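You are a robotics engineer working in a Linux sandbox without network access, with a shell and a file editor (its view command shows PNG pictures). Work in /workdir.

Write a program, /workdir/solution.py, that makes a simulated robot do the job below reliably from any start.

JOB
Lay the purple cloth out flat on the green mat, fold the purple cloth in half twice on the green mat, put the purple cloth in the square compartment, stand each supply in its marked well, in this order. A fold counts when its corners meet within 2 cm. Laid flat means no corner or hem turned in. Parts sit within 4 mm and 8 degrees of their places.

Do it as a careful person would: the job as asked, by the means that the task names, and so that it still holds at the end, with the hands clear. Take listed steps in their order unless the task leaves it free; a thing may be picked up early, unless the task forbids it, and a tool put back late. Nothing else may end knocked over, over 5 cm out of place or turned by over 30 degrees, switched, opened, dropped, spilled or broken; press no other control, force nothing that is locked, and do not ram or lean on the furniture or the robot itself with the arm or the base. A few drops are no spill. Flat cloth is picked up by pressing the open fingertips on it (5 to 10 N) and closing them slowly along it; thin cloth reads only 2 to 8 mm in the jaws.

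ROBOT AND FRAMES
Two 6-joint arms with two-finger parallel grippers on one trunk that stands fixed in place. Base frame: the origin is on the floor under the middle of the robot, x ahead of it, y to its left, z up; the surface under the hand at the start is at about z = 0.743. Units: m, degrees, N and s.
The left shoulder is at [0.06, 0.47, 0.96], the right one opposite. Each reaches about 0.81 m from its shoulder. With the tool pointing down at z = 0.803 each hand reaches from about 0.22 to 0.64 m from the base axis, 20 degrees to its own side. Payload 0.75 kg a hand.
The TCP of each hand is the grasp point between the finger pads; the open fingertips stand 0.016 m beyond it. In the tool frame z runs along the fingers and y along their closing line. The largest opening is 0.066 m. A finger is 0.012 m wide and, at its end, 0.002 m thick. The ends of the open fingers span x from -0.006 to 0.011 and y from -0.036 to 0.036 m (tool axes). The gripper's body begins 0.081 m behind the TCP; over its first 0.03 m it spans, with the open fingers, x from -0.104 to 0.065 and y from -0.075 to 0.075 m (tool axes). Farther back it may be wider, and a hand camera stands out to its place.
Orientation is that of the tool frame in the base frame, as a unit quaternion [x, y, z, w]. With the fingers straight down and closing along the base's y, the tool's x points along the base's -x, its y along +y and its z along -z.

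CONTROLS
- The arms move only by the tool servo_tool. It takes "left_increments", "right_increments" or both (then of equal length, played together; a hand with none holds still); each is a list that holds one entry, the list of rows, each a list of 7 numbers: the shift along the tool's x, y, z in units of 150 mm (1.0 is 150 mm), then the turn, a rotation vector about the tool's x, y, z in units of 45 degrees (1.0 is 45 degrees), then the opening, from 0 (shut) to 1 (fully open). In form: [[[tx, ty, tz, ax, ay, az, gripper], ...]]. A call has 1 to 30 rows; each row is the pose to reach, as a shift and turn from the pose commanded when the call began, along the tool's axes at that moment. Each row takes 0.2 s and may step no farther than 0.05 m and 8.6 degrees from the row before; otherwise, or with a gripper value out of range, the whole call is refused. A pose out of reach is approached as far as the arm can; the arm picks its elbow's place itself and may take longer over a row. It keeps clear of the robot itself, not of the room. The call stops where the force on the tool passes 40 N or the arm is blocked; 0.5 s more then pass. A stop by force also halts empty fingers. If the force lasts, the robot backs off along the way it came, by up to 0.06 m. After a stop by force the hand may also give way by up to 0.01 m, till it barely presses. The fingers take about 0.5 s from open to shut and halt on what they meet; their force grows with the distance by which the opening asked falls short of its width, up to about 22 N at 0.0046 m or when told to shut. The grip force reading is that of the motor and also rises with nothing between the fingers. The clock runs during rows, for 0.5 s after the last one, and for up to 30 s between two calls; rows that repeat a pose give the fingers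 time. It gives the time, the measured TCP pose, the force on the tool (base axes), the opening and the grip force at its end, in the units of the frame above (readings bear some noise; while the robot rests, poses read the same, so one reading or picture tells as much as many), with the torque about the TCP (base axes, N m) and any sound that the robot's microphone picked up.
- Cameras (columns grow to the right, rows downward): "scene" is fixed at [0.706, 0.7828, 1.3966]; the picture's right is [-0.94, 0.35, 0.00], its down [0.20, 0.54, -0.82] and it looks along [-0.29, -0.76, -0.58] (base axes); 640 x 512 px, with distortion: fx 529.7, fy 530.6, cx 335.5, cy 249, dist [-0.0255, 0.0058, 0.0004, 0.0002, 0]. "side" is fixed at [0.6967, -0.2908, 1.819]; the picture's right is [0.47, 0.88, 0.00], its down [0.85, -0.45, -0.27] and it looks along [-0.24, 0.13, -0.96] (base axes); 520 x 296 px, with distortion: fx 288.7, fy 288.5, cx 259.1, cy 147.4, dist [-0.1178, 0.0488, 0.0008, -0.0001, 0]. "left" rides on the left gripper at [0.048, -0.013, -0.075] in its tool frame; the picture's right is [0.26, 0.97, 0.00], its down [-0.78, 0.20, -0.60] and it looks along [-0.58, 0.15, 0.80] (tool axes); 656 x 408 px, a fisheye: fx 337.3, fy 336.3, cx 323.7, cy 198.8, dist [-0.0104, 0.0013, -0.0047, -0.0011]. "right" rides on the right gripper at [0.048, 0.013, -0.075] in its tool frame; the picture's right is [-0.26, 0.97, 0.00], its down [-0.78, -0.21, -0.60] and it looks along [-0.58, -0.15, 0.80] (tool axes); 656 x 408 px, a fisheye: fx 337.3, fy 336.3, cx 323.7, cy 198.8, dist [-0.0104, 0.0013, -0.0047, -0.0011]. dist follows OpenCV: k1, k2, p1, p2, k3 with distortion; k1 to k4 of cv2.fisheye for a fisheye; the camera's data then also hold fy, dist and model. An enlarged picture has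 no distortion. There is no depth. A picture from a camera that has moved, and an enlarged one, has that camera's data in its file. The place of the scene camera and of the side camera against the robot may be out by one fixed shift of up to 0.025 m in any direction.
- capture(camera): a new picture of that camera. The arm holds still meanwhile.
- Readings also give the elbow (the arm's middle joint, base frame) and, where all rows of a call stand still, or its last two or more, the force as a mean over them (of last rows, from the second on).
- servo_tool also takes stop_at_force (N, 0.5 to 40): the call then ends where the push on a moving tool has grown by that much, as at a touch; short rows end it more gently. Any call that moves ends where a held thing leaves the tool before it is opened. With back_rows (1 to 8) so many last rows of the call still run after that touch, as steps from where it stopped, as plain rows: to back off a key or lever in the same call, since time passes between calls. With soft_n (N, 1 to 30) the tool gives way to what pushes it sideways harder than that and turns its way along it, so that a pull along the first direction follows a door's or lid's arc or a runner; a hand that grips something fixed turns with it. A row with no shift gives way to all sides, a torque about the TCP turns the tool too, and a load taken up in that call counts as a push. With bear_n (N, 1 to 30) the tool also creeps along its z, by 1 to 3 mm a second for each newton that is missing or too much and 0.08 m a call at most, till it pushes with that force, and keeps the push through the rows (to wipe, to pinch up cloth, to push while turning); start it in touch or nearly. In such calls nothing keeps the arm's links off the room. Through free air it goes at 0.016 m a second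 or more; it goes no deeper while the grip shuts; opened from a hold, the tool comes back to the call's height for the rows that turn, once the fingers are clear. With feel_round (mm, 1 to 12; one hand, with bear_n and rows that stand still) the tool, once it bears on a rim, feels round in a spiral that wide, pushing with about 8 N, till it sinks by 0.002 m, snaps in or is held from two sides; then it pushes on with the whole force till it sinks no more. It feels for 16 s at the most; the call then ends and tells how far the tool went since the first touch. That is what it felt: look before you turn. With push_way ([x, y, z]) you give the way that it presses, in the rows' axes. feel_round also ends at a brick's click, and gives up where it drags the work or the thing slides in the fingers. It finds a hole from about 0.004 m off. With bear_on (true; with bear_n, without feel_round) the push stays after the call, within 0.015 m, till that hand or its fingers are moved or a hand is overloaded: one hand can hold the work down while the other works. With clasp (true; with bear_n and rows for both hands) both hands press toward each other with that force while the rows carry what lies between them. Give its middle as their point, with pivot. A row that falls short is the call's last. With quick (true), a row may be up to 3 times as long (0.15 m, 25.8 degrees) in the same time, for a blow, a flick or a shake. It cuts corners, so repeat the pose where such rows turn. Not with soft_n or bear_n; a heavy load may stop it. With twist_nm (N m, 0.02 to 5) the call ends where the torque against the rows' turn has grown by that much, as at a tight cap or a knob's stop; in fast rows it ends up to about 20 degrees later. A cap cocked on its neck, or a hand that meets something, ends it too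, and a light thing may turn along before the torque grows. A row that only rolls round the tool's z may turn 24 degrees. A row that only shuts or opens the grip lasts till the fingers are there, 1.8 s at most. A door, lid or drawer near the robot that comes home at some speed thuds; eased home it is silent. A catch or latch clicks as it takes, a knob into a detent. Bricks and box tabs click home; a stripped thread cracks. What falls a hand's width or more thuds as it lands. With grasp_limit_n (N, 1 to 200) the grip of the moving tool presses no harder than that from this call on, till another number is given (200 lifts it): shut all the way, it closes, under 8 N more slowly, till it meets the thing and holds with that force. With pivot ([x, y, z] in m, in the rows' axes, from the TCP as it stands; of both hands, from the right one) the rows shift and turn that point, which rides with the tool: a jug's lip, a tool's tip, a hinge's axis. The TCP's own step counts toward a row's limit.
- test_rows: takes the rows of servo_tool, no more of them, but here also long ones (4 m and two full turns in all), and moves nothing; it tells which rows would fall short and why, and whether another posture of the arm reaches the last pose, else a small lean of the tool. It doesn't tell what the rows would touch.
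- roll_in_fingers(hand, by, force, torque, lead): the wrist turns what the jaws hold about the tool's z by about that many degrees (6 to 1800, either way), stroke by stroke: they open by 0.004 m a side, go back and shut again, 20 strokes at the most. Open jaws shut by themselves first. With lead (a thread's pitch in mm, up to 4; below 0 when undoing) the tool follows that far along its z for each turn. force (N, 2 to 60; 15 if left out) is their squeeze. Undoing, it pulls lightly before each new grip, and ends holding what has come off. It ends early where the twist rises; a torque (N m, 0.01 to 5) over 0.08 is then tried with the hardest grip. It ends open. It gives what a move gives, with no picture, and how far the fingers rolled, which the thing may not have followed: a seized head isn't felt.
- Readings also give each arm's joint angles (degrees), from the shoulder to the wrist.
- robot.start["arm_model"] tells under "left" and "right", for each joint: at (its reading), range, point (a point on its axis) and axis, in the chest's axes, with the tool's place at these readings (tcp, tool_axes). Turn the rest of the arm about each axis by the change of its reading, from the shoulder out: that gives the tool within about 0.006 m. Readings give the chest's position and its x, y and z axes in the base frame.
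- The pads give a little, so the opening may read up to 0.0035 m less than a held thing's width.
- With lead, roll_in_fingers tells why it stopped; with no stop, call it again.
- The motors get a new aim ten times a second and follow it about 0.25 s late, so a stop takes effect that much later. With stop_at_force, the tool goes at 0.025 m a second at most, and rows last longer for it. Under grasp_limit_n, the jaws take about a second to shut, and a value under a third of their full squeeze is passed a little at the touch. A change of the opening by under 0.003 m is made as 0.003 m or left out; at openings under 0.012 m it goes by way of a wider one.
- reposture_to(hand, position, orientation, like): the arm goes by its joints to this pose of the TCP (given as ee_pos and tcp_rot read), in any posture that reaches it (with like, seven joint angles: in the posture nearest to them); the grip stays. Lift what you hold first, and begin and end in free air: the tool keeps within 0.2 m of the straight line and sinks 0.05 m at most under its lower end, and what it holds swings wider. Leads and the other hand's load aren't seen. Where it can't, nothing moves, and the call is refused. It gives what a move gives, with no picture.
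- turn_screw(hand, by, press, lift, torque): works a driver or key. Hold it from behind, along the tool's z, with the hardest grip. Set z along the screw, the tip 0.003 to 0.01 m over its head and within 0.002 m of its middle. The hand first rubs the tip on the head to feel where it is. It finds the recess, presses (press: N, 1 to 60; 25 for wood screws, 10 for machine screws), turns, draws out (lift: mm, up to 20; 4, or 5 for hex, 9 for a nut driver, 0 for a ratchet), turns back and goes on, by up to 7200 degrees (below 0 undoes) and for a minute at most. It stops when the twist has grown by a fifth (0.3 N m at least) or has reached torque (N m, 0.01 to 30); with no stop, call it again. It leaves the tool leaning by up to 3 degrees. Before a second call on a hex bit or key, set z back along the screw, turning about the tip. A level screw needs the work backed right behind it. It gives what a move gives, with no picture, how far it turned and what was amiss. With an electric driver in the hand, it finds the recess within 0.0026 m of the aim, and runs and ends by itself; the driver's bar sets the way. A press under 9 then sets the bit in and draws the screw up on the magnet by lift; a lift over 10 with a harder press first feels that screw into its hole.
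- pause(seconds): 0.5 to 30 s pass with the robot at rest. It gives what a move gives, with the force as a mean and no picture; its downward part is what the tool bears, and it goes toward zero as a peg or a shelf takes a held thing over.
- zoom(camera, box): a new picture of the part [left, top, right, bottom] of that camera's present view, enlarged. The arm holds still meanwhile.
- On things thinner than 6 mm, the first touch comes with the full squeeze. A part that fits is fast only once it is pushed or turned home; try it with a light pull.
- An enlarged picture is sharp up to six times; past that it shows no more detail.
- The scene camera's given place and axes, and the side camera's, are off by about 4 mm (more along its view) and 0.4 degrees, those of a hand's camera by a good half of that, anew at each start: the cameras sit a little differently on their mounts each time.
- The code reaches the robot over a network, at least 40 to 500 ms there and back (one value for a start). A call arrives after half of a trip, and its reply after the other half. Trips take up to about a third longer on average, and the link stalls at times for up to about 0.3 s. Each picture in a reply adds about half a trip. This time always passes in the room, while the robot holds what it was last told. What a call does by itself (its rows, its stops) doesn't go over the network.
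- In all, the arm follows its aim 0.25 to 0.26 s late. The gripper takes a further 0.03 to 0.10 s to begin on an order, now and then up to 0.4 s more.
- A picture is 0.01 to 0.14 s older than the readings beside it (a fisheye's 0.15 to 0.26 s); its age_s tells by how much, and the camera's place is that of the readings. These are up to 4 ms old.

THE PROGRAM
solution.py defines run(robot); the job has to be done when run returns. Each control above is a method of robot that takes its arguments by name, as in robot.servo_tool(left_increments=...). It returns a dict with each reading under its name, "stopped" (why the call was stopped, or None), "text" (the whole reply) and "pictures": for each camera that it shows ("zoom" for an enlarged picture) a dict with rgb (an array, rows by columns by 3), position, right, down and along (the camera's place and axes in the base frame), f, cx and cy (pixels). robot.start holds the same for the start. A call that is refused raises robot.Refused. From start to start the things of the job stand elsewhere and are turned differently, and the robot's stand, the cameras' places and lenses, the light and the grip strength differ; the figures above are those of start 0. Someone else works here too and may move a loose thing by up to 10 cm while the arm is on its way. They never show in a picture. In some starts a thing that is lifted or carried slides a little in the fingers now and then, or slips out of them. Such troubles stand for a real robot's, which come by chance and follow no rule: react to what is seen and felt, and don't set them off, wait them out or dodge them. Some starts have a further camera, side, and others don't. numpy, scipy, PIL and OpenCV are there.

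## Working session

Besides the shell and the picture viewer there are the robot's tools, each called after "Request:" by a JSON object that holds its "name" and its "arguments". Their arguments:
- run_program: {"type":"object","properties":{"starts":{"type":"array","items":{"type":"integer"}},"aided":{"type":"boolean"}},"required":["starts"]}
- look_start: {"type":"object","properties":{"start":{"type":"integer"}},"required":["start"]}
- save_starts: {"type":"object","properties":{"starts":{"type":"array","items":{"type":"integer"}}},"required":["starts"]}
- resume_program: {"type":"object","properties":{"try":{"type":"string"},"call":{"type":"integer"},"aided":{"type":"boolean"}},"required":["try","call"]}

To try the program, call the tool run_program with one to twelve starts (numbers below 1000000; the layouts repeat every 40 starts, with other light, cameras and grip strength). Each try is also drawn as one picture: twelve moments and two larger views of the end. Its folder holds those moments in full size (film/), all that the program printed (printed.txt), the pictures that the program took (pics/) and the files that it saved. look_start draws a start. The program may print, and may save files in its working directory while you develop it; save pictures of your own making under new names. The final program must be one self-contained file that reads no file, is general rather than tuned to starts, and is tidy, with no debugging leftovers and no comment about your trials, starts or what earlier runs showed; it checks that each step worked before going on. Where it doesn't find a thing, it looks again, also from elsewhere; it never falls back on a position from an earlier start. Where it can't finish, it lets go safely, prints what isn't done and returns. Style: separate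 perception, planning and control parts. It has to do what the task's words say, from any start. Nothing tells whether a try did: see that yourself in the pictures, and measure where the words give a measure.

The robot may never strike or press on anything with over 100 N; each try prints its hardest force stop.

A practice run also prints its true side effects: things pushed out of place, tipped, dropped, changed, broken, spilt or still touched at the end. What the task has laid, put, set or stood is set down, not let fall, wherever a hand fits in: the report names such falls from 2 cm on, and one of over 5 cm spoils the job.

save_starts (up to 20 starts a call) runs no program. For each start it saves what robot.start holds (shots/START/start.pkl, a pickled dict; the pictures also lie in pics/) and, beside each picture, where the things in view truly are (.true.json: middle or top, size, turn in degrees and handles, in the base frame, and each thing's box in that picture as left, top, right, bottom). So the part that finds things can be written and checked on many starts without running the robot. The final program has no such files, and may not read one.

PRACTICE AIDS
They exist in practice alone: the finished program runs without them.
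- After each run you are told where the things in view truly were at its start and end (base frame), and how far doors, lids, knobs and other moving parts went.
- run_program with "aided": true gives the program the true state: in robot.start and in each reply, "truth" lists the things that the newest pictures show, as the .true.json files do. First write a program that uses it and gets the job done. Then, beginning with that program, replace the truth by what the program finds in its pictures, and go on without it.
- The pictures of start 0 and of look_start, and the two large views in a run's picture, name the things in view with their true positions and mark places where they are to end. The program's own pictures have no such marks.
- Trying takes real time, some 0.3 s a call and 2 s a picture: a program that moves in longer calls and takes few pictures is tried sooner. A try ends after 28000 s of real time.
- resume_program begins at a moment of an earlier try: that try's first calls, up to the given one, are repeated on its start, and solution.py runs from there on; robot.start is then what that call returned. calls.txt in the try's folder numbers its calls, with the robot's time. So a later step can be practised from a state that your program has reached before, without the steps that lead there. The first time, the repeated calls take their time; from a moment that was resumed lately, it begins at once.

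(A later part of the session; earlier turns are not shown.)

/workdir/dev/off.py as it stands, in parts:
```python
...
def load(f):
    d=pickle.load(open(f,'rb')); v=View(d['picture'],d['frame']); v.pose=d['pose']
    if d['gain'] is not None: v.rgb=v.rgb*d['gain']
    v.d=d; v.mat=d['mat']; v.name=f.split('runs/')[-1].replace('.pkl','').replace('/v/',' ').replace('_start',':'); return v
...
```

```bash
cd /workdir/dev; cat src/60_rig*; cat harness.py; cat build.sh res.sh; cat flow.py
```

```text
# ======================================================================================
# Control: motion and cameras
# ======================================================================================

ROW_SHIFT = 0.049
ROW_TURN = math.radians(8.4)
CALL_ROWS = 30
EMPTY_GAP = 0.0007
LARGEST_SHORTFALL = 0.07
JOINT_FRICTION = np.radians([0.15, 0.0, 0.5, 0.25, 0.3, 0.3])
FRICTION_PER_METRE = np.radians([0.0, 2.6, 0.0, 0.0, 0.0, 0.0])
JOINT_DROOP = np.radians([0.0, 0.45, 0.0, 0.0, 0.0, 0.0])
DROOP_PER_METRE = np.radians([0.0, -2.7, 0.0, 0.0, 0.0, 0.0])
JOINT_STIFFNESS = np.array([150.0, 500.0, 420.0, 40.0, 80.0, 40.0])
USUAL_POSTURE = [0.0, 0.0, 0.0, 90.0, 0.0, 80.0, 0.0]


class Rig:
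    """Moves the fingertips to true poses in the table frame and takes corrected pictures.

    The table frame is the base frame, turned about the mat's middle to lie square with the mat.
    """

    def __init__(self, robot):
        self.robot = robot
        self.state = robot.start
        self.fixed = [c for c in ("scene", "side") if c in robot.start["pictures"]]
        self.gain = {}
        self.camera_fix = {c: np.eye(4) for c in self.fixed}
        self.opening = {h: float(np.clip(self.state[h + "_opening"], 0, FULL_OPENING)) for h in HANDS}
        self.droop = {h: JOINT_DROOP.copy() for h in HANDS}
        self.adrift = set()
        self.set_frame(np.eye(4))
        self.command = {h: self.base_reading(h) for h in HANDS}

    def set_frame(self, frame):
        self.frame = frame
        start = self.robot.start
        chest = frame @ pose(start["chest position"], np.array(start["chest axes"]).T)
        self.arms = {h: Arm(start["arm_model"][h], chest) for h in HANDS}

    # ---- readings

    def base_reading(self, hand):
        return pose(self.state[hand + "_ee_pos"], Rotation.from_quat(self.state[hand + "_tcp_rot"]).as_matrix())

    def reading(self, hand):
        return self.frame @ self.base_reading(hand)

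    def tips(self, hand):
        return self.arms[hand].tips_at(self.reading(hand))

    def place(self, hand):
        return self.tips(hand)[:3, 3]

    def gap(self, hand):
        return self.state[hand + "_opening"]

    def force(self, hand):
        return self.frame[:3, :3] @ self.state.get(hand + "_mean force", self.state[hand + "_force"])

    # ---- motion

    def pause(self, seconds=0.5):
        self.state = self.robot.pause(seconds=seconds)

    def commands_for(self, hand, path, rest):
        """Base-frame commands that lead the joints by their friction and droop along a fingertip path."""
        arm, before, commands = self.arms[hand], self.reading(hand), []
        for tips in path:
            aim = arm.reading_for(tips)
            jacobian, lever = arm.jacobian(aim), length((aim[:3, 3] - arm.shoulder)[:2])
            friction = JOINT_FRICTION + FRICTION_PER_METRE * lever
            droop = self.droop[hand] + DROOP_PER_METRE * lever
            travel = np.linalg.lstsq(jacobian, twist_between(before, aim), rcond=0.01)[0]
            commands.append(nudge(jacobian @ (friction * np.tanh(2 * travel / friction) + droop), aim[:3, 3]) @ aim)
            before = aim
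        if rest:
            commands += [commands[-1], nudge(jacobian @ droop, before[:3, 3]) @ before]
        return [np.linalg.inv(self.frame) @ c for c in commands]

    def split(self, rows):
        """Rows of (command, opening) by hand, divided so that each step is within the limits."""
        steps, before = [], self.command
        for row in rows:
            moves = {h: twist_between(before[h], command) for h, (command, _) in row.items()}
            parts = int(max(max(length(m[:3]) / ROW_SHIFT, length(m[3:]) / ROW_TURN) for m in moves.values())) + 1
            steps += [{h: (nudge(moves[h] * part / parts, before[h][:3, 3]) @ before[h], row[h][1]) for h in row}
                      for part in range(1, parts + 1)]
            before = {h: row[h][0] for h in row}
        return steps

    def send(self, commands, opening, **options):
        """Play base-frame commands with an opening, or one a row. A slip or a slight shortfall does not end them."""
        widths = {h: np.atleast_1d(self.opening[h] if opening is None else opening) for h in commands}
        rows = [{h: (command, widths[h][min(k, len(widths[h]) - 1)]) for h, command in zip(commands, row)}
                for k, row in enumerate(zip(*commands.values()))]
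        rows, stalls = self.split(rows), 0
        while rows:
            increments, count = {}, len(rows)
            for h in commands:
                origin, listed = np.linalg.inv(self.command[h]), []
                for row in rows[:CALL_ROWS]:
                    self.command[h], self.opening[h] = row[h]
                    step = origin @ self.command[h]
                    listed.append([*(step[:3, 3] / 0.15), *(np.degrees(turn_vector(step[:3, :3])) / 45),
                                   np.clip(self.opening[h] / FULL_OPENING, 0, 1)])
                increments[h + "_increments"] = [np.array(listed).tolist()]
            self.state = self.robot.servo_tool(**increments, **options)
            rows = self.split(rows[self.rows_played(commands):])
            stalls += len(rows) >= count
            if stalls > 2:
                raise Setback("an arm cannot go on")

    def rows_played(self, hands):
        """How many rows of the last call are done with; raises Setback if the arms met an obstacle."""
        text = self.state["text"]
        ended = re.search(r"(?:stopped in|as far as the arm can:) row (\d+)", text)
        if not ended and not self.state["stopped"]:
            return CALL_ROWS
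        self.command.update({h: self.base_reading(h) for h in hands})
        self.adrift.update(hands)
        if self.state["stopped"]:
            if not ended or "held thing left" not in text:
                raise Setback("an arm met an obstacle")
            return max(int(ended.group(1)) - 1, 1)
        if max(map(float, re.findall(r"short by ([\d.]+) m", text)), default=0.0) > LARGEST_SHORTFALL:
            raise Setback("a place is out of reach")
        return int(ended.group(1))

    def reposture(self, hand, tips):
        """Go by the joints to a pose in free air; after that the commanded pose is known exactly."""
        command = self.commands_for(hand, [tips], True)[-1]
        try:
            self.state = self.robot.reposture_to(hand=hand, position=command[:3, 3].tolist(), like=USUAL_POSTURE,
                                                 orientation=Rotation.from_matrix(command[:3, :3]).as_quat().tolist())
        except self.robot.Refused:
            return
        self.command[hand] = self.base_reading(hand) if self.state["stopped"] else command
        self.adrift.discard(hand)

    def follow(self, paths, opening=None, rest=False, **options):
        """Play fingertip paths of equal length, one pose a row. With `rest` the arms end without drift."""
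        self.send({h: self.commands_for(h, path, rest) for h, path in paths.items()}, opening, **options)

    def route(self, stops, pace=0.045):
        """Paths through each hand's list of poses, the hands passing their n-th poses together."""
        paths = {h: [self.tips(h)] for h in stops}
        for leg in zip(*stops.values()):
            moves = [twist_between(paths[h][-1], t) for h, t in zip(stops, leg)]
            count = int(max(max(length(m[:3]) / pace, length(m[3:]) / (0.92 * ROW_TURN)) for m in moves)) + 1
            for h, t in zip(stops, leg):
                paths[h] += self.arms[h].straight_way(paths[h][-1], t, count)
        return {h: path[1:] for h, path in paths.items()}

    def go(self, stops, opening=None, pace=0.045, rest=False, **options):
        """Move through free air; coming to rest also teaches how far the joints droop."""
        self.follow(self.route(stops, pace), opening, rest, **options)
        if rest and not self.state["stopped"] and "out of reach" not in self.state["text"]:
            for h, poses in stops.items():
                self.droop[h] += 0.7 * np.clip(self.joint_error(h, poses[-1]), -0.04, 0.04)

    def joint_error(self, hand, tips):
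        aim = self.arms[hand].reading_for(tips)
        return np.linalg.lstsq(self.arms[hand].jacobian(aim), twist_between(self.reading(hand), aim), rcond=0.01)[0]

    def settle(self, goals, tolerance, tries=3):
        """Correct the hands' poses until their fingertips are within the tolerance."""
        for _ in range(tries):
            if all(length(self.place(h) - t[:3, 3]) < tolerance for h, t in goals.items()):
                break
            self.go({h: [t] for h, t in goals.items()}, rest=True)

    def work(self, twists, opening=None, **options):
        """Play twists about the fingertips from the present commands, one a row, as for pressing or gripping."""
        back = np.linalg.inv(self.frame)
        self.send({h: [back @ nudge(twist, self.place(h)) @ self.frame @ self.command[h] for twist in rows]
                   for h, rows in twists.items()}, opening, **options)

    def push(self, shifts, opening=None, **options):
        """Play a shift, or one a row, from the present commands."""
        self.work({h: np.pad(np.atleast_2d(rows), ((0, 0), (0, 3))) for h, rows in shifts.items()}, opening, **options)

    def grip(self, hands, opening, **options):
        self.push({h: np.zeros((np.size(opening), 3)) for h in hands}, opening, **options)

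    def give(self, hand, force):
        """The twist of the command that makes the soft joints press down so much harder at the fingertips."""
        jacobian = self.arms[hand].jacobian(self.reading(hand))
        return jacobian @ (-jacobian[2] * force / JOINT_STIFFNESS)

    # ---- pictures

    def develop(self, camera, picture):
        view = View(picture, self.frame)
        fix = self.camera_fix[camera] if camera in self.fixed else self.arms[camera].correction(self.reading(camera))
        view.pose = fix @ view.nominal
        if self.gain.get(camera) is None:
            self.gain[camera] = colour_gain(view)
        if self.gain[camera] is not None:
            view.rgb = view.rgb * self.gain[camera]
        return view

    def first_view(self, camera):
        return self.develop(camera, self.robot.start["pictures"][camera])

    def look(self, camera):
        return self.develop(camera, self.robot.capture(camera=camera)["pictures"][camera])

    def look_at(self, camera, points):
        """A fixed camera's picture, enlarged to the part that holds the points."""
        whole = self.first_view(camera)
        pixels = whole.project(points)
        low = np.clip(pixels.min(0), 0, whole.size - 40)
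        high = np.clip(pixels.max(0), low + 40, whole.size)
        box = [int(v) for v in (*low, *high)]
        return self.develop(camera, self.robot.zoom(camera=camera, box=box)["pictures"]["zoom"])


def holding(rig, hands):
    return all(rig.opening[h] == 0.0 and rig.gap(h) > EMPTY_GAP for h in hands)


def parking_pose(rig, hand):
    arm = rig.arms[hand]
    return pose(at_height(arm.shoulder + 0.30 * heading(8 * SIDE[hand]), MAT_Z + 0.26), tool_axes())


def park(rig, hands=HANDS):
    """Raise the hands and swing them out of the fixed cameras' view of the mat."""
    stops = {}
    for h in hands:
        raised = at_height(rig.place(h), max(rig.place(h)[2], MAT_Z + 0.13))
        yaw, lean = yaw_and_lean(rig.tips(h)[:3, :3])
        stops[h] = [rig.arms[h].reaching(raised, yaw, length(lean)), parking_pose(rig, h)]
    if stops:
        with contextlib.suppress(Setback):
            rig.go(stops)
    for h in rig.adrift.intersection(hands):
        rig.reposture(h, parking_pose(rig, h))


def recover(rig, mat, why):
    """After a setback: set down on the mat whatever the hands still hold, let go and park them."""
    print(f"Setback: {why}.")
    setback(why)  #D
    full = [h for h in HANDS if holding(rig, [h])]
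    for h in set(HANDS).difference(full):
        park(rig, [h])
    if full:
        stops = {}
        for h in full:
            here, yaw = rig.place(h), yaw_and_lean(rig.tips(h)[:3, :3])[0]
            there = mat + [-0.05, 0.1 * SIDE[h], 0.03]
            if (np.abs(here - mat)[:2] < MAT_HALF - 0.03).all():
                there[:2] = here[:2]
            high = max(here[2], MAT_Z + 0.09)
            stops[h] = [rig.arms[h].reaching(p, yaw) for p in (at_height(here, high), at_height(there, high), there)]
        holds = [reachable(rig.arms, dict(zip(full, poses))) for poses in zip(*stops.values())]
        rig.go({h: [hold[h] for hold in holds] for h in full}, pace=0.03)
        rig.grip(full, max(rig.gap(h) for h in full) + 0.02)
        park(rig, full)


# ---------------- development harness (not part of the final program)
import os, pickle, time, traceback
np.set_printoptions(suppress=True, precision=4, linewidth=200)
_T0 = time.time()
def say(*a):
    with open("log.txt", "a") as f: print("[#%d %.0fs r%.0f]" % (SPY.n, SPY.time, time.time() - _T0), *a, file=f)
class Spy:
    def __init__(self, robot):
        self.robot = robot; self.start = dict(robot.start); self.Refused = robot.Refused; self.n = 0; self.time = 0; self.truth = {}; self.entries = []; self.mat = None
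        self.note("start", {}, robot.start)
    def note(self, name, kw, r):
        for t in r.get("truth", []): self.truth[t["name"]] = t
        self.time = r.get("time", self.time)
        self.entries.append((self.n, name, kw, {k: v for k, v in r.items() if k != "pictures"}))
    def __getattr__(self, name):
        def call(**kw):
            if time.time() - _T0 > globals().get("DEADLINE", 2400): raise TimeoutError("practice time limit")
            r = getattr(self.robot, name)(**kw); self.n += 1; self.note(name, kw, r)
            extra = [l for l in r["text"].split("\n") if l and not l.startswith(("time", "left_", "right_", "chest", "stops so", "taken")) and "joints allow" not in l and " times;" not in l]
            if extra: say("REPLY", name, extra)
            return r
        return call
_develop = Rig.develop
def _keep(self, camera, picture):
    view = _develop(self, camera, picture)
    if not any(picture is p for p in self.robot.start["pictures"].values()):
        os.makedirs("v", exist_ok=True); view.tag = "%03d_%s" % (SPY.n, camera)
        pickle.dump(dict(picture=picture, pose=view.pose, gain=self.gain[camera], truth=dict(SPY.truth), frame=self.frame, mat=getattr(SPY, "mat", None), tips={h: self.tips(h) for h in HANDS}, gap={h: self.gap(h) for h in HANDS}), open("v/%s.pkl" % view.tag, "wb"))
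    return view
Rig.develop = _keep
def start_number():
    import re; return int(re.findall(r"start(\d+)", os.getcwd())[-1])
def checkpoint(rig, name, **extra):
    d = {k: v for k, v in rig.__dict__.items() if k not in ("robot", "arms", "state")}
    pickle.dump(dict(rig=d, arms={h: a.__dict__ for h, a in rig.arms.items()}, state={k: v for k, v in rig.state.items() if k != "pictures"}, start=SPY.start, n=SPY.n, mat=SPY.mat, truth=SPY.truth, extra=extra), open("ck_%s.pkl" % name, "wb"))
    say("CHECKPOINT", name)
def restore(path):
    c = pickle.load(open(path, "rb")); SPY.start = c["start"]; SPY.n = c["n"]; SPY.mat = c["mat"]; SPY.truth = {**c["truth"], **SPY.truth}
    rig = Rig(SPY); rig.__dict__.update(c["rig"]); rig.state = c["state"]
    for h in HANDS: rig.arms[h].__dict__.update(c["arms"][h])
    return rig, c["mat"], c["extra"]
def true(points):
    return np.array(points) - np.array(SPY.truth["green mat"]["top"]) + SPY.mat
def true_corners():
    return true(SPY.truth["purple cloth"]["own_corners"])
def report(tag):
    if "purple cloth" in SPY.truth: say(tag, "open", SPY.truth["purple cloth"]["lies_open"], "corners(mm, mat)", ((true_corners() - SPY.mat) * 1000).round().astype(int).tolist())
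_main = globals().get("run")
def run(robot):
    global SPY
    SPY = Spy(robot)
    try: (globals().get("experiment") or _main)(SPY)
    except Exception: say(traceback.format_exc()); print(traceback.format_exc().strip().split("\n")[-1][:200])
    finally: say("END"); pickle.dump(SPY.entries, open("log.pkl", "wb"))
def err(rig, goals):
    return {h[0]: ((rig.place(h) - t[:3, 3]) * 1000).round(1).tolist() for h, t in goals.items()}
_sil = Silhouette.__init__
def _sil_keep(self, views, *a, **k):
    _sil(self, views, *a, **k); self.views = views
Silhouette.__init__ = _sil_keep
def draw(shape, hold, name, marks=()):
    g = Grid(shape.grid.xy.mean((0, 1)), min(0.25, shape.grid.xy.shape[0] * shape.grid.step / 2), 0.001); v = max(shape.views, key=lambda v: -v.pose[2, 2])
    im = np.ascontiguousarray(np.clip(v.from_above(v.rgb, at_height(g.xy, MAT_Z + 0.002)) * 1.2, 0, 255).astype(np.uint8)[..., ::-1])
    P = lambda p: tuple(int(round(x)) for x in g.cell(p))
    if shape.found:
        for p in shape.outline[::2]: cv2.circle(im, P(p), 0, (255, 255, 255))
    for h, t in hold.items(): cv2.line(im, P(t[:3, 3] - t[:3, 1] * 0.016), P(t[:3, 3] + t[:3, 1] * 0.016), (0, 255, 255) if h == "left" else (255, 255, 0), 3)
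    for p in marks: cv2.drawMarker(im, P(p), (0, 255, 0), 0, 8)
    if "purple cloth" in SPY.truth:
        for k, c in enumerate(true_corners()): cv2.circle(im, P(c), 4, (0, 0, 255) if k % 2 else (0, 160, 255), 2)
    cv2.imwrite("d_%03d_%s.png" % (SPY.n, name), im)
def snapshot(rig, mat, name):
    report(name)
    v = rig.look_at("scene", np.vstack([at_height(box_corners(mat, 0.2), MAT_Z), [rig.place(h) for h in HANDS]]))
    cv2.imwrite("d_%03d_%s.png" % (SPY.n, name), np.clip(v.rgb[..., ::-1] * 1.2, 0, 255).astype(np.uint8))
def resume():
    import glob
    for f in sorted(glob.glob("/workdir/runs/*/log.pkl"), reverse=True):
        cks = glob.glob(f[:-7] + "ck_*.pkl")
        if not cks or "start%d/" % start_number() not in f and "start%d_" % start_number() not in f: continue
        for n, _, _, r in pickle.load(open(f, "rb")):
            if "left_ee_pos" in r and abs(r["time"] - SPY.start["time"]) < 2.0 and length(np.array(r["left_ee_pos"]) - SPY.start["left_ee_pos"]) < 0.002:
                say("RESUME", f); now = SPY.start; rig, mat, _ = restore(cks[0]); rig.state = now; SPY.n = 0
                for h in HANDS: rig.opening[h] = float(np.clip(now[h + "_opening"], 0, 0.066)); rig.reposture(h, parking_pose(rig, h))
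                checkpoint(rig, "resumed"); return rig, mat
    raise Exception("no checkpoint for %s in %s" % (SPY.start["time"], os.getcwd()))
def keep(view, name):
    cv2.imwrite("d_%03d_%s.png" % (SPY.n, name), np.clip(view.rgb[..., ::-1] * 1.3, 0, 255).astype(np.uint8))
def closeup(rig, p, name, half=0.05, camera="scene"):
    keep(rig.look_at(camera, np.asarray(p) + np.array(list(itertools.product((-half, half), repeat=3)))), name)
def mm(v): return (np.asarray(v) * 1000).round().astype(int).tolist()
#!/bin/bash
# build.sh [experiment.py] : development build with harness;  build.sh final : plain program
cd /workdir/dev
python3 - "$@" <<'P'
import sys,glob
s="\n\n\n".join(open(f).read().strip("\n") for f in sorted(glob.glob('src/*.py')))+"\n"
open('lib.py','w').write(s+"\ndef say(*a): print(*a)\ndef report(*a): pass\n")
if sys.argv[1:]==['final']:
    s="".join(l for l in s.splitlines(True) if not l.rstrip().endswith('#D'))
else:
    s+=open('harness.py').read()+"".join(open(f).read() for f in sys.argv[1:])
compile(s,'solution.py','exec'); open('../solution.py','w').write(s)
P
#!/bin/bash
# res.sh RUN REGEX [width]
for d in $(ls -d /workdir/runs/$1_start* | sort -V); do grep -E "$2" $d/log.txt | sed -E "s/^\[#([0-9]+) [^]]*\] (RES )?/${d##*start}:\1 /; s/, /,/g; s/ +/ /g"; done | cut -c1-${3:-170}
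import glob,re,sys
for f in sorted(glob.glob(f'/workdir/runs/{sys.argv[1]}_start*/log.txt')):
    o=[]
    for l in open(f):
        m=re.search(r'RES \d+ after (\S+): area ([\d.]+)',l)
        if m: o.append(m[1][0]+'+'*m[1].endswith('+')+str(round(float(m[2])*100)))
        elif 'RES nipped' in l and re.search(r"', 0\.[0-6],",l): o.append('x')
        elif 'smoothed' in l: o.append('.')
        elif 'RES   shear' in l: o.append('q')
        elif 'hauled' in l: o.append('H')
        elif 'DISAGREE' in l: o.append('D')
        elif 'SETBACK' in l: o.append('!')
        elif 'CHECKPOINT' in l and 'cal' not in l: o.append(l.split()[-1].upper()+l.split()[0][1:])
    print(f.split('start')[1].split('/')[0],' '.join(o))
```

```bash
cd /workdir/dev; for r in 036 038 039; do echo == $r; ./res.sh $r "RES (released [0-9]|boxed|dragged|slid [0-9]+ \[\[|pinch 2|hanging)" 150 | grep -v "hanging.*-1[56][0-9],-1[0-9][0-9]\],\[[-0-9]*,-1[56][0-9]"; done | head -120
```

```text
== 036
200:172 hanging [2.5,2.5] [[2,-162,-154],[6,-170,-152],[27,152,-146],[-3,166,-156]]
200:176 hanging [2.5,2.5] [[-26,-163,-153],[-20,-170,-153],[-4,156,-148],[-26,166,-153]]
200:200 hanging [2.5,3.1] [[-3,62,-149],[-42,43,-174],[55,-10,-174],[6,73,-154]]
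200:202 hanging [2.5,3.1] [[-7,75,-148],[-34,8,-197],[51,-33,-174],[-12,71,-155]]
200:204 hanging [2.5,3.1] [[-27,68,-150],[-56,0,-191],[-31,-37,-202],[-28,70,-156]]
200:211 released 125 [[26,51,3],[-24,-35,-1],[-25,-63,-3],[23,47,2]]
201:111 hanging [2.5,2.5] [[-7,-169,-155],[7,-170,-155],[12,160,-155],[-3,165,-156]]
201:113 hanging [2.5,2.5] [[-10,-169,-153],[8,-170,-156],[26,157,-153],[-3,167,-152]]
201:141 hanging [2.2,3.1] [[-19,89,-140],[-35,48,-180],[36,37,-180],[19,88,-148]]
201:143 hanging [2.2,3.1] [[-10,84,-151],[-4,4,-206],[60,9,-177],[14,85,-148]]
201:145 hanging [2.2,3.1] [[-36,78,-151],[-60,-2,-197],[9,3,-107],[-31,69,-143]]
201:152 released 94 [[2,40,1],[-49,-35,2],[33,-41,1],[13,36,1]]
202:169 hanging [2.5,2.5] [[-11,-171,-156],[-2,-162,-155],[1,170,-151],[-4,167,-155]]
202:171 hanging [2.5,2.5] [[4,-171,-153],[17,-163,-154],[15,169,-152],[10,166,-153]]
202:173 hanging [2.5,2.5] [[-147,-169,-37],[-137,-162,-39],[-134,169,-38],[-146,165,-39]]
202:204 hanging [8.5,4.0] [[-33,66,-161],[-23,-2,-178],[18,24,-178],[17,74,-152]]
202:206 hanging [9.0,3.7] [[-26,67,-159],[-15,-9,-168],[-1,7,-165],[11,72,-154]]
202:208 hanging [9.0,3.7] [[-150,74,-44],[-159,-20,-45],[-125,3,-41],[-121,64,-45]]
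202:216 released 115 [[-1,43,3],[-31,-59,1],[8,-26,1],[23,42,1]]
202:317 hanging [2.5,2.7] [[16,-170,-148],[23,-169,-148],[14,164,-157],[-1,163,-153]]
202:319 hanging [2.5,2.7] [[-144,-166,-48],[-132,-167,-48],[-133,169,-48],[-142,165,-48]]
203:93 hanging [2.9,2.6] [[-16,-168,-152],[4,-171,-155],[23,161,-153],[-14,167,-155]]
203:97 hanging [2.6,2.6] [[-33,-168,-149],[-15,-170,-155],[-17,163,-155],[-20,168,-154]]
203:142 hanging [3.8,3.5] [[-25,87,-140],[1,78,-161],[3,73,-160],[14,92,-144]]
203:144 hanging [3.8,3.5] [[2,103,-128],[8,95,-149],[10,89,-151],[13,105,-136]]
203:146 hanging [3.8,3.5] [[-41,93,-129],[-27,89,-152],[-26,82,-154],[-18,100,-138]]
203:154 released 26 [[9,4,15],[-10,-3,2],[-9,-9,1],[9,9,1]]
203:165 slid 26 [[9,5,15],[-9,-4,3],[-7,-10,1],[7,10,1]]
203:174 dragged 23 [[11,2,17],[-7,-4,7],[-6,-9,4],[2,12,3]]
203:185 boxed 25 [[13,2,17],[-8,-5,7],[-6,-9,4],[1,12,3]]
205:104 hanging [2.7,2.3] [[0,-165,-155],[10,-172,-155],[4,156,-154],[-14,170,-151]]
205:106 hanging [2.7,2.3] [[5,-165,-152],[18,-172,-155],[15,156,-155],[-5,169,-151]]
205:108 hanging [2.7,2.3] [[-144,-166,-33],[-138,-172,-39],[-144,155,-39],[-143,167,-28]]
205:136 hanging [3.4,4.2] [[-5,93,-126],[4,90,-150],[26,75,-144],[39,64,-145]]
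205:138 hanging [3.4,4.2] [[-9,93,-129],[1,86,-155],[19,74,-149],[33,66,-152]]
205:140 hanging [3.4,4.2] [[-120,90,-38],[-125,86,-48],[-118,67,-49],[-92,68,-52]]
205:148 released 19 [[3,7,16],[-8,6,10],[-1,-9,8],[6,-4,1]]
205:167 slid 19 [[-7,3,17],[-5,-9,10],[9,-1,8],[3,7,1]]
205:177 dragged 92 [[47,-2,7],[34,-14,3],[-38,14,1],[-45,3,4]]
205:187 boxed 91 [[47,-3,7],[34,-15,3],[-37,14,1],[-44,4,4]]
206:121 hanging [2.4,2.7] [[-10,-166,-155],[14,-171,-153],[-6,161,-154],[-29,168,-151]]
206:123 hanging [2.4,2.7] [[3,-166,-154],[25,-170,-153],[15,161,-154],[1,171,-151]]
206:125 hanging [2.4,2.7] [[-18,-166,-153],[-15,-172,-153],[-21,161,-154],[-38,170,-149]]
206:151 hanging [2.4,2.0] [[-12,73,-154],[-26,36,-185],[66,-58,-183],[22,75,-154]]
206:153 hanging [2.4,2.0] [[2,79,-151],[-6,-13,-213],[97,-52,-172],[28,78,-151]]
206:155 hanging [2.4,2.0] [[-31,72,-152],[-73,-19,-203],[43,-49,-103],[-15,64,-155]]
206:162 released 145 [[5,54,9],[-60,-24,14],[53,-82,1],[3,51,2]]
206:361 hanging [4.8,3.7] [[-14,78,-145],[2,81,-158],[23,65,-149],[26,82,-152]]
210:117 hanging [2.5,2.7] [[-16,-165,-148],[11,-171,-155],[0,161,-156],[-7,165,-156]]
210:148 hanging [2.5,3.3] [[-30,74,-147],[-34,16,-193],[20,22,-193],[21,88,-149]]
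210:150 hanging [2.5,3.3] [[3,89,-145],[50,1,-183],[76,-9,-182],[19,87,-148]]
210:152 hanging [2.5,3.3] [[-44,78,-141],[-35,-11,-206],[-8,-12,-202],[-17,88,-149]]
210:161 released 117 [[24,39,16],[-26,-49,14],[-26,-45,-3],[28,54,1]]
211:247 hanging [2.3,3.5] [[1,88,-139],[-56,-10,-186],[23,22,-186],[34,86,-130]]
211:249 hanging [2.3,3.5] [[-9,99,-134],[-37,-19,-212],[-34,-39,-208],[-2,75,-138]]
211:251 hanging [2.3,3.5] [[-25,91,-137],[-82,-27,-196],[-78,-46,-190],[-30,82,-136]]
211:259 released 152 [[30,68,1],[-36,-54,13],[-22,-73,18],[29,60,1]]
212:122 hanging [2.7,2.8] [[-12,-172,-152],[4,-166,-153],[10,168,-154],[-16,155,-148]]
212:124 hanging [2.7,2.8] [[0,-172,-154],[6,-166,-156],[13,169,-154],[-4,160,-150]]
212:126 hanging [2.7,2.8] [[-33,-170,-152],[-23,-166,-155],[-25,170,-151],[-43,157,-142]]
212:172 hanging [3.9,3.4] [[-28,80,-146],[-10,68,-162],[8,72,-163],[27,71,-139]]
212:174 hanging [3.9,3.4] [[-1,91,-141],[-3,74,-159],[14,78,-161],[33,74,-137]]
212:176 hanging [3.9,3.4] [[-40,83,-143],[-42,68,-159],[-29,71,-162],[-12,75,-147]]
212:184 released 22 [[4,6,10],[-9,-7,7],[-6,-4,1],[10,3,1]]
212:196 slid 21 [[5,7,10],[-8,-6,7],[-6,-3,1],[10,4,1]]
212:206 dragged 64 [[39,20,27],[-16,-13,27],[-16,-6,23],[-6,-1,3]]
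212:221 boxed 77 [[49,18,25],[-21,-13,23],[-19,-6,20],[-9,2,3]]
== 038
245:187 pinch 2 15.0 [3.2,3.8] [[-136,94],[-150,78],[143,89],[133,87]]
245:189 hanging [3.2,3.8] [[-24,88,-148],[-7,65,-156],[-3,77,-157],[39,76,-139]]
245:191 hanging [2.8,3.8] [[-16,99,-142],[5,75,-150],[-3,87,-153],[24,86,-140]]
245:200 released 40 [[-7,11,12],[-14,-7,1],[-4,3,4],[26,-7,1]]
245:212 slid 39 [[-8,10,12],[-13,-8,1],[-4,3,3],[26,-4,1]]
245:233 slid 39 [[-1,11,13],[-16,-8,1],[-7,3,3],[23,-5,1]]
245:244 dragged 29 [[10,11,16],[-6,-12,9],[0,2,10],[-4,-2,3]]
245:257 boxed 28 [[10,10,16],[-6,-12,9],[0,3,10],[-3,-1,3]]
248:195 pinch 2 10.0 [2.7,3.8] [[-146,75],[-161,71],[152,81],[152,83]]
248:219 pinch 2 12.0 [10.2,2.9] [[-137,80],[-152,77],[149,76],[149,75]]
248:238 pinch 2 14.0 [3.9,3.2] [[-138,73],[-153,70],[143,81],[146,79]]
248:240 hanging [3.6,3.2] [[-25,57,-144],[-9,46,-165],[-4,39,-168],[27,52,-157]]
248:242 hanging [3.6,3.2] [[-30,70,-138],[-27,57,-160],[-23,55,-165],[7,67,-154]]
248:249 released 23 [[11,4,5],[-8,-5,5],[-10,-6,3],[6,6,2]]
248:261 slid 24 [[12,3,5],[-8,-4,5],[-10,-5,3],[6,6,3]]
250:231 pinch 2 10.0 [3.7,2.2] [[-141,87],[-152,82],[149,84],[149,80]]
250:251 pinch 2 12.0 [7.3,3.3] [[-128,86],[-139,82],[134,86],[134,81]]
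251:139 hanging [2.5,2.6] [[-16,-167,-150],[1,-172,-154],[21,157,-154],[1,162,-156]]
251:141 hanging [2.5,2.6] [[-35,-166,-147],[-11,-172,-156],[6,156,-156],[-9,161,-154]]
251:166 pinch 2 15.0 [3.4,2.9] [[-146,85],[-152,86],[145,83],[142,85]]
251:190 pinch 2 17.0 [4.5,4.1] [[-139,82],[-146,83],[143,85],[130,90]]
251:192 hanging [4.4,3.9] [[-23,88,-143],[-10,85,-159],[2,75,-158],[8,91,-146]]
251:194 hanging [4.2,4.0] [[-41,95,-138],[-28,88,-158],[-25,78,-160],[-21,95,-142]]
251:201 released 27 [[8,8,10],[-8,-1,2],[-9,-12,1],[8,6,1]]
251:213 slid 26 [[8,8,11],[-8,-2,3],[-7,-11,1],[7,6,1]]
251:241 slid 37 [[17,10,12],[-10,-3,4],[-10,-13,1],[4,6,2]]
251:251 dragged 43 [[27,8,17],[-9,-4,12],[-10,-12,10],[-7,7,9]]
251:264 boxed 44 [[26,10,16],[-9,-4,11],[-10,-13,8],[-6,6,7]]
252:157 hanging [2.8,2.3] [[-6,-172,-152],[-5,-162,-152],[11,166,-156],[-18,158,-155]]
252:159 hanging [2.8,2.3] [[-4,-172,-152],[0,-161,-156],[13,169,-153],[-1,163,-153]]
252:180 pinch 2 10.0 [3.7,3.7] [[-157,79],[-162,74],[150,88],[141,90]]
252:182 hanging [3.5,3.7] [[-12,93,-147],[-19,75,-162],[-1,97,-144],[14,93,-139]]
252:184 hanging [3.2,3.7] [[5,100,-142],[-1,78,-163],[13,94,-151],[34,87,-142]]
252:193 released 32 [[1,5,7],[-14,-16,13],[5,6,6],[9,5,3]]
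253:268 hanging [2.8,2.2] [[-13,-173,-150],[-5,-161,-148],[14,163,-156],[-1,160,-158]]
253:296 pinch 2 15.0 [2.5,3.6] [[-157,79],[-158,72],[158,80],[146,85]]
253:317 pinch 2 17.0 [9.5,4.8] [[-152,79],[-145,79],[150,79],[136,83]]
253:336 pinch 2 19.0 [10.1,2.2] [[-153,70],[-146,71],[146,80],[133,84]]
254:126 hanging [2.3,2.7] [[-8,-165,-155],[-4,-173,-154],[-7,160,-153],[-15,168,-153]]
254:128 hanging [2.3,2.7] [[8,-166,-155],[11,-171,-158],[9,165,-154],[3,171,-153]]
254:148 pinch 2 10.0 [2.7,3.1] [[-152,76],[-162,72],[155,83],[151,87]]
254:165 pinch 2 12.0 [2.7,3.1] [[-153,76],[-160,73],[158,70],[152,76]]
254:185 pinch 2 14.0 [3.5,2.7] [[-149,80],[-154,81],[149,82],[128,95]]
254:205 pinch 2 16.0 [9.0,9.0] [[-150,76],[-154,77],[147,82],[132,91]]
255:179 hanging [2.7,2.7] [[-14,-170,-155],[1,-164,-157],[-8,168,-150],[-10,165,-151]]
255:181 hanging [2.7,2.7] [[1,-170,-155],[12,-164,-157],[0,167,-153],[-5,165,-153]]
255:202 pinch 2 15.0 [3.1,3.3] [[-142,90],[-155,80],[143,92],[138,93]]
255:223 pinch 2 17.0 [4.3,4.1] [[-133,84],[-146,76],[133,84],[122,87]]
255:225 hanging [4.0,3.9] [[-32,95,-121],[-20,89,-132],[12,91,-130],[24,99,-110]]
255:227 hanging [3.9,3.7] [[-21,86,-134],[-1,77,-145],[12,82,-140],[20,91,-122]]
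255:234 released 36 [[-5,-1,10],[-12,-8,6],[-4,-1,1],[20,10,1]]
```

```bash
cd /workdir/dev; ls ../runs | cut -d_ -f1 | uniq -c | tr '\n' ' '; ls old; ./res.sh 034 "RES" 140 | grep -v "smoothed\|after\|taut" | tail -90
```

```text
      1 002       4 003       8 005       8 006       1 007      12 008      12 010       1 011       1 012      12 013      12 014      12 015       1 016       1 017       1 018       1 019       1 020       1 021      12 022       1 023       1 024       1 025       1 026       8 027       4 028      12 029       1 030       1 031      12 032      12 033      12 034      12 035      12 036       4 037      12 038      12 039 a1.py
a10.py
a11.py
a12.py
a2.py
a3.py
a4.py
a5.py
a6.py
a7.py
a8.py
a9.py
base.py
cal.pkl
common.py
common2.py
common3.py
common4.py
e1.py
e10.py
e11.py
e12.py
e13.py
e14.py
e15.py
e16.py
e17.py
e18.py
e19.py
e2.py
e20.py
e21.py
e22.py
e23.py
e24.py
e25.py
e26.py
e27.py
e29.py
e3.py
e4.py
e5.py
e6.py
e7.py
e8.py
e9.py
e_cal.py
seq.py
src_0730
src_ctx3
src_run029
src_run034
src_run035
src_run036
src_run038
t1.py
t2.py
t3.py
t4.py
t5.py
127:205 case 1.0 [-2,1,0.0]
127:212 nipped [('r',3.2,30,0)]
127:214 dragged 40 [[-12,-7,35],[18,16,23],[4,-8,10],[-9,-2,17]]
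127:226 boxed 47 [[-9,-8,41],[22,18,18],[-1,-9,13],[-11,-2,25]]
129:20 cams ['scene','side']
129:30 nipped [('l',1.5,22,0)]
129:50 nipped [('l',2.1,26,27),('r',1.7,22,0)]
129:67 nipped [('l',2.3,23,21),('r',1.9,22,0)]
129:75 faults [[4,1,2,5],[3,3,3,2]] [334,301,336,306]
129:91 pinch 0.064 [2.9,9.1] {'l': [-1.7,-2.1,1.8],'r': [-0.2,0.6,2.7]}
129:94 hanging [[5,-178,-135],[29,-151,-125],[7,171,-141],[-25,150,-147]]
129:96 drape0 [[28,42,3,1],[15,16,1,10]]
129:99 hanging [[8,-181,-133],[24,-145,-116],[10,170,-141],[-21,148,-152]]
129:101 drape0 [[25,29,1,1],[18,16,1,8]]
129:104 hanging [[5,-182,-131],[21,-146,-115],[13,170,-139],[-16,149,-153]]
129:106 drape45 [[19,32,1,1],[19,16,1,8]]
129:109 hanging [[6,-180,-133],[21,-146,-120],[23,171,-136],[-15,151,-152]]
129:111 drape45 [[16,32,1,1],[20,18,1,7]]
130:20 cams ['scene','side']
130:30 nipped [('l',2.0,22,0)]
130:47 nipped [('l',2.0,26,34),('r',1.7,22,0)]
130:67 nipped [('l',0.0,22,0),('r',1.4,29,23)]
130:83 SETBACK an arm met an obstacle ['lay_flat','pick_up','nip_edge','stroke','work','send','rows_played']
130:99 nipped [('l',1.7,22,0),('r',1.7,26,32)]
130:106 faults [[3,2,7,30],[2,2,10,4]] [314,342,340,318]
130:191 nipped [('l',0.0,22,4),('r',0.0,22,9)]
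130:200 faults [[12,3,10,25],[2,3,7,8]] [330,341,332,321]
130:215 nipped [('l',0.0,22,11),('r',2.3,22,10)]
130:223 faults [[13,2,9,24],[4,6,8,10]] [334,336,324,323]
130:234 nipped [('l',2.6,30,7),('r',2.0,30,18)]
130:244 faults [[25,4,3,11],[13,2,2,10]] [331,331,335,331]
132:20 cams ['scene','side']
132:29 nipped [('l',2.2,22,0)]
132:49 nipped [('l',0.0,29,32),('r',2.0,22,0)]
132:66 nipped [('l',0.0,29,33),('r',1.8,22,0)]
132:84 nipped [('l',2.2,35,26),('r',1.8,30,0)]
132:104 nipped [('l',2.0,22,0),('r',1.8,22,0)]
132:113 faults [[7,1,6,32],[5,3,19,5]] [307,339,331,314]
132:188 nipped [('l',2.2,29,30),('r',0.0,22,8)]
132:196 faults [[1,19,4,19],[3,3,2,3]] [331,333,333,334]
132:209 nipped [('l',2.2,22,14),('r',2.2,22,14)]
132:217 faults [[23,7,21,1],[7,2,2,3]] [335,335,338,332]
132:267 pinch 0.064 [2.5,2.2] {'l': [-0.9,-3.3,1.7],'r': [0.8,-0.0,1.4]}
132:270 hanging [[-8,-171,-134],[19,-159,-139],[0,170,-140],[-20,163,-136]]
132:272 drape0 [[26,20,1,4],[-1,6,6,16]]
132:275 hanging [[-3,-171,-134],[17,-152,-125],[-7,170,-140],[-21,162,-137]]
132:277 drape0 [[24,21,1,5],[-1,8,6,17]]
133:20 cams ['scene','side']
133:30 nipped [('l',2.1,22,11)]
133:50 nipped [('l',6.5,29,43),('r',2.1,23,31)]
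133:71 nipped [('l',1.9,22,21),('r',1.9,22,19)]
133:88 nipped [('l',2.3,22,0)]
133:106 nipped [('l',2.3,22,20),('r',1.9,22,5)]
133:114 faults [[9,1,11,25],[3,7,9,9]] [325,314,329,342]
133:172 nipped [('l',9.0,29,38),('r',2.3,22,21)]
133:189 nipped [('r',1.9,22,0)]
133:205 nipped [('l',2.3,22,0),('r',2.9,22,0)]
133:215 faults [[17,2,16,23],[3,5,7,6]] [338,315,331,334]
133:263 nipped [('l',1.9,26,40),('r',2.3,22,24)]
137:20 cams ['scene','side']
137:30 nipped [('l',2.5,22,0)]
137:48 nipped [('l',2.5,26,43),('r',2.0,22,0)]
137:65 nipped [('l',2.0,22,0),('r',2.0,29,27)]
137:73 faults [[3,0,9,31],[2,2,18,25]] [292,345,265,311]
137:83 nipped [('l',2.0,22,0),('r',2.2,23,23)]
137:90 faults [[4,3,1,4],[5,2,2,2]] [328,330,337,332]
137:118 pinch 0.045 [2.8,2.5] {'l': [-0.2,-1.1,1.9],'r': [-3.1,-1.2,2.1]}
137:121 hanging [[-15,-162,-156],[5,-159,-158],[4,168,-153],[-5,171,-153]]
137:123 drape25 [[1,1,1,9],[6,-2,4,6]]
137:126 hanging [[-20,-165,-151],[-6,-164,-154],[-2,167,-156],[-9,168,-155]]
137:128 drape25 [[0,1,1,9],[4,-1,5,7]]
137:131 released [[0,1,1,9],[4,-1,5,7]]
137:133 fold1 [339,166,336,168]
137:140 pinch 0.064 [7.8] {'r': [-1.2,-1.6,1.7]}
137:143 hanging [[6,81,-149],[-51,-2,-179],[145,-33,-175],[30,47,-157]]
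137:145 drape0 179 [[7,81,2],[-93,-67,1],[83,-55,3],[4,41,1]]
137:148 hanging [[15,86,-145],[-21,-80,-184],[132,-20,-181],[23,42,-158]]
137:150 drape0 199 [[9,91,3],[-89,-82,1],[81,-42,1],[0,34,1]]
137:153 hanging [[21,84,-148],[-14,-92,-189],[121,-10,-186],[21,35,-158]]
137:155 drape45 [[18,60,5,1],[155,82,1,1]]
137:158 hanging [[27,86,-146],[-9,-91,-185],[137,-3,-182],[16,38,-159]]
137:160 drape45 [[21,64,6,1],[158,100,1,1]]
137:173 released [[23,65,6,1],[158,100,1,1]]
137:175 fold2 [210,251,210,251]
137:178 case 1.0 [0,1,0.0]
137:186 slid [[-4,68,5,1],[118,146,1,1]]
137:190 case 1.0 [0,1,0.0]
137:200 nipped [('r',1.4,30,0)]
137:202 dragged 168 [[15,57,29],[-1,-109,28],[-4,20,3],[-10,31,17]]
137:212 boxed 168 [[15,57,27],[5,-110,35],[-7,20,3],[-12,32,20]]
```

```bash
cd /workdir/dev; for r in 022 029 032 033; do echo == $r; ./res.sh $r "RES" 130 | grep -i "fold\|releas\|laid\|carried\|stack\|box\|dragged\|slid" | head -24; done
```

```text
== 022
1:138 laid {'l': [-0.4,-1.2,-2.1],'r': [-0.2,1.6,0.8]} open 0.5 corners(mm,mat) [[1,-144,15],[11,-146,2],[95,178,1],[75,168,22]]
1:144 fold1 [[-1,6,0],[2,0,2]] [337,168,336,167] [[-62,223],[-149,-103],[13,-146],[99,179]]
1:184 laid {'l': [-0.2,-1.6,6.9],'r': [1.3,2.2,4.2]} open 0.26 corners(mm,mat) [[48,9,25],[39,11,26],[56,19,4],[56,15,4]]
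1:190 fold2 25 [[3,-7,2],[3,-11,3],[2,7,5],[-8,11,6]] [165,173,172,178]
1:205 box 28 [-1,-17,7] [[66,75,10],[53,59,9],[76,72,6],[79,68,6]]
2:135 laid {'l': [0.6,-2.5,-0.2],'r': [0.1,0.7,0.2]} open 0.51 corners(mm,mat) [[41,-156,1],[100,173,1],[91,175,15],[25,-149,21]]
2:141 fold1 [[-2,1,12],[-4,4,2]] [338,165,338,168] [[-64,209],[-125,-124],[37,-154],[101,177]]
3:158 laid {'l': [0.9,0.5,1.1],'r': [0.1,-0.5,-0.2]} open 0.49 corners(mm,mat) [[23,-154,2],[85,170,1],[72,171,30],[9,-141,7]]
3:162 fold1 [[14,-2,3],[-5,9,18]] [336,166,335,167] [[-73,204],[-138,-126],[25,-156],[91,172]]
3:182 laid {'l': [0.2,-1.1,8.6],'r': [0.3,2.7,3.5]} open 0.25 corners(mm,mat) [[87,24,28],[78,50,1],[89,49,7],[87,28,30]]
3:186 fold2 17 [[-11,0,1],[1,0,5],[6,2,6],[6,-1,13]] [168,170,168,170]
3:201 box 45 [7,-15,7] [[104,43,8],[71,74,3],[86,69,8],[90,65,5]]
5:282 fold1 [[6,-329,2],[3,-322,12]] [337,331,328,336] [[-141,189],[-132,-148],[198,-146],[195,182]]
6:147 laid {'l': [1.4,-1.6,-1.6],'r': [-0.8,1.3,-1.1]} open 0.51 corners(mm,mat) [[15,-139,2],[96,172,3],[121,170,3],[23,-143,9]]
6:151 fold1 [[-9,-2,14],[6,0,3]] [339,165,333,168] [[-38,217],[-132,-108],[27,-150],[123,169]]
6:277 laid {'l': [-5.1,-20.0,22.8],'r': [-2.7,-7.3,8.1]} open 0.24 corners(mm,mat) [[99,20,33],[99,35,13],[110,22,3],[84,23,23]]
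6:283 fold2 42 [[7,-10,3],[1,5,4],[12,15,6],[-21,-11,24]] [167,170,178,168]
6:300 box 53 [8,-9,8] [[81,81,13],[79,79,11],[88,80,4],[71,30,26]]
8:87 laid {'l': [-0.9,-0.1,-1.1],'r': [-0.1,1.2,-0.8]} open 0.51 corners(mm,mat) [[-7,-172,1],[-24,-158,17],[35,160,16],[51,158,1]
8:91 fold1 [[0,-2,3],[-9,5,5]] [339,170,338,168] [[-115,192],[-174,-142],[-6,-173],[50,161]]
10:225 laid {'l': [-0.1,-0.1,-1.2],'r': [0.1,-0.3,-0.4]} open 0.51 corners(mm,mat) [[47,-179,8],[90,150,8],[77,150,18],[21,-164,8]
10:229 fold1 [[-1,-2,1],[13,-10,5]] [340,168,338,169] [[-78,173],[-114,-165],[53,-183],[90,153]]
15:181 laid {'l': [2.0,-1.9,7.4],'r': [1.7,1.4,1.7]} open 0.51 corners(mm,mat) [[-17,-171,1],[-34,-158,22],[43,152,17],[58,147,1]]
15:187 fold1 [[-2,3,9],[-1,9,3]] [341,169,335,166] [[-73,197],[-183,-125],[-23,-177],[84,141]]
== 029
0:253 laid {'l [[-19,-9,16,7],[-2,2,20,1]]
0:257 released [[-8,-4,12,4],[-2,-2,7,1]]
0:268 fold1 [341,168,338,168]
0:289 laid {'l 31 [[9,-5,1],[4,2,3],[-7,2,27],[-6,0,21]]
0:295 released 32 [[-7,-4,3],[-13,3,4],[20,3,4],[0,-2,10]]
0:314 fold2 [174,173,182,167]
0:323 slid 33 [[9,3,2],[14,-4,3],[-19,-4,3],[-4,6,7]]
0:339 dragged 32 [[-2,7,14],[9,-2,10],[-15,-10,30],[8,5,12]]
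0:352 boxed 31 [[-2,6,10],[7,-2,9],[-11,-10,32],[5,4,10]]
1:242 laid {'l [[-15,-6,17,1],[-10,-12,19,1]]
1:246 released [[0,-6,3,1],[-4,-14,13,1]]
1:257 fold1 [340,166,341,168]
1:295 laid {'l 45 [[13,-6,1],[-1,-9,2],[-7,12,37],[-5,2,20]]
1:299 released 194 [[-59,-38,0],[-44,-29,0],[61,7,146],[42,60,110]]
2:330 laid {'l [[-19,-18,24,3],[-5,0,23,12]]
2:334 released [[0,-8,7,2],[3,0,10,8]]
2:345 fold1 [338,169,339,167]
2:385 laid {'l 27 [[9,0,3],[4,-1,8],[-6,-5,25],[-7,7,22]]
2:389 released 29 [[-7,-8,3],[-11,-9,6],[13,7,1],[5,10,6]]
2:406 fold2 [166,168,176,180]
2:417 slid 29 [[7,8,3],[10,8,6],[-14,-8,1],[-5,-10,6]]
2:434 dragged 19 [[-2,5,11],[4,5,18],[-10,-4,8],[7,-4,10]]
2:447 boxed 18 [[-1,4,7],[5,4,15],[-10,-4,8],[7,-4,9]]
3:686 SETBACK the cloth could not be laid flat
== 032
 shape = first_fold(rig,shape,mat); draw(shape,{},"F1"); checkpoint(rig,"F1"); say("RES fold1",mm(shape.sides()))
45:410 laid {'l [[-24,-11,30,10],[-19,3,20,1]]
45:413 released [[-3,-1,11,10],[-11,0,6,1]]
45:424 fold1 [340,170,341,168]
46:195 laid {'l [[-29,3,31,2],[-27,4,29,5]]
46:198 released [[-3,2,15,2],[-7,2,4,3]]
46:207 fold1 [336,169,332,167]
47:106 laid {'l [[-20,-2,22,1],[-24,11,14,3]]
47:109 released [[-15,0,24,1],[-11,10,7,3]]
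47:122 fold1 [336,172,338,166]
50:126 laid {'l [[-25,-13,29,4],[-18,7,11,1]]
50:129 released [[-5,-2,5,3],[-2,7,17,1]]
50:139 fold1 [339,168,339,169]
51:118 laid {'l [[-24,-14,29,4],[-18,2,26,1]]
51:121 released [[-3,-3,4,3],[0,3,13,1]]
51:132 fold1 [339,168,339,170]
52:118 laid {'l [[-23,3,18,3],[-16,15,19,2]]
52:121 released [[-2,3,2,1],[3,12,10,1]]
52:131 fold1 [333,169,338,159]
53:161 laid {'l [[-27,4,20,2],[-23,10,23,1]]
53:164 released [[-15,6,14,1],[0,5,11,1]]
53:173 fold1 [338,169,334,165]
 shape = first_fold(rig,shape,mat); draw(shape,{},"F1"); checkpoint(rig,"F1"); say("RES fold1",mm(shape.sides()))
== 033
47:113 laid {'l [[-24,-14,25,6],[-16,-3,19,1]]
47:116 released [[-5,0,7,3],[2,-2,5,1]]
47:129 fold1 [339,169,339,167]
47:200 released 36 [[11,4,6],[13,9,11],[-15,-10,1],[-9,-3,4]]
51:242 laid {'l [[-29,-15,27,4],[-17,-3,20,1]]
51:245 released [[-6,-12,3,1],[-3,-2,5,1]]
51:252 fold1 [340,168,338,167]
51:281 released 18 [[11,0,6],[-6,1,6],[-7,-2,1],[2,0,2]]
52:167 laid {'l [[-19,6,15,1],[-16,16,8,1]]
52:170 released [[-9,4,19,1],[-5,14,12,1]]
52:180 fold1 [336,169,334,163]
53:114 laid {'l [[-27,-18,26,1],[-19,-2,19,3]]
53:117 released [[2,-9,2,1],[1,-2,15,3]]
53:128 fold1 [337,163,329,168]
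81:185 laid {'l [[-23,-7,38,8],[-15,-5,17,10]]
81:188 released [[-12,-1,3,6],[10,3,16,9]]
81:198 fold1 [340,169,341,167]
81:243 released 46 [[10,4,6],[11,4,8],[-28,-19,1],[6,11,1]]
82:188 laid {'l [[-16,-17,22,1],[-19,-7,9,1]]
82:191 released [[-3,-14,17,1],[13,2,6,1]]
82:201 fold1 [341,166,337,163]
84:140 laid {'l [[-26,-8,29,3],[-23,4,7,4]]
84:143 released [[-3,-4,6,2],[-22,0,3,3]]
84:152 fold1 [341,166,339,170]
```

```bash
cd /workdir/dev; grep -n "def " old/src_run034/7[5-7]* old/src_run034/50* | grep -i "fold\|arc\|carry\|over"; python3 - <<'P'
import pickle,glob
e=pickle.load(open(glob.glob('/workdir/runs/036_start203/log.pkl')[0],'rb'))
for n,name,kw,r in e[::-1]:
    t=[t for t in r.get('truth',[]) if t['name']=='purple cloth']
    if t: print(n,t[0]); break
P
```

```text
old/src_run034/75_cloth_moves.py:224:def fold_over(rig, hold, way, hem, cornered, layers):
old/src_run034/77_cloth_steps.py:69:def first_fold(rig, shape, mat):
old/src_run034/77_cloth_steps.py:87:def second_fold(rig, shape, mat):
old/src_run034/50_cloth_plan.py:140:def unfolding_moves(shape, last_move, last_area, inset):
old/src_run034/50_cloth_plan.py:226:def second_fold_nips(arms, corners):
349 {'name': 'purple cloth', 'centre': [0.445, -0.39, 0.749], 'corners': [[0.53, -0.471, 0.748], [0.524, -0.301, 0.746], [0.358, -0.315, 0.748], [0.377, -0.482, 0.745]], 'top_z': 0.776, 'own_corners': [[0.508, -0.293, 0.75], [0.503, -0.295, 0.747], [0.524, -0.301, 0.746], [0.515, -0.313, 0.76]], 'lies_open': 0.26}
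```

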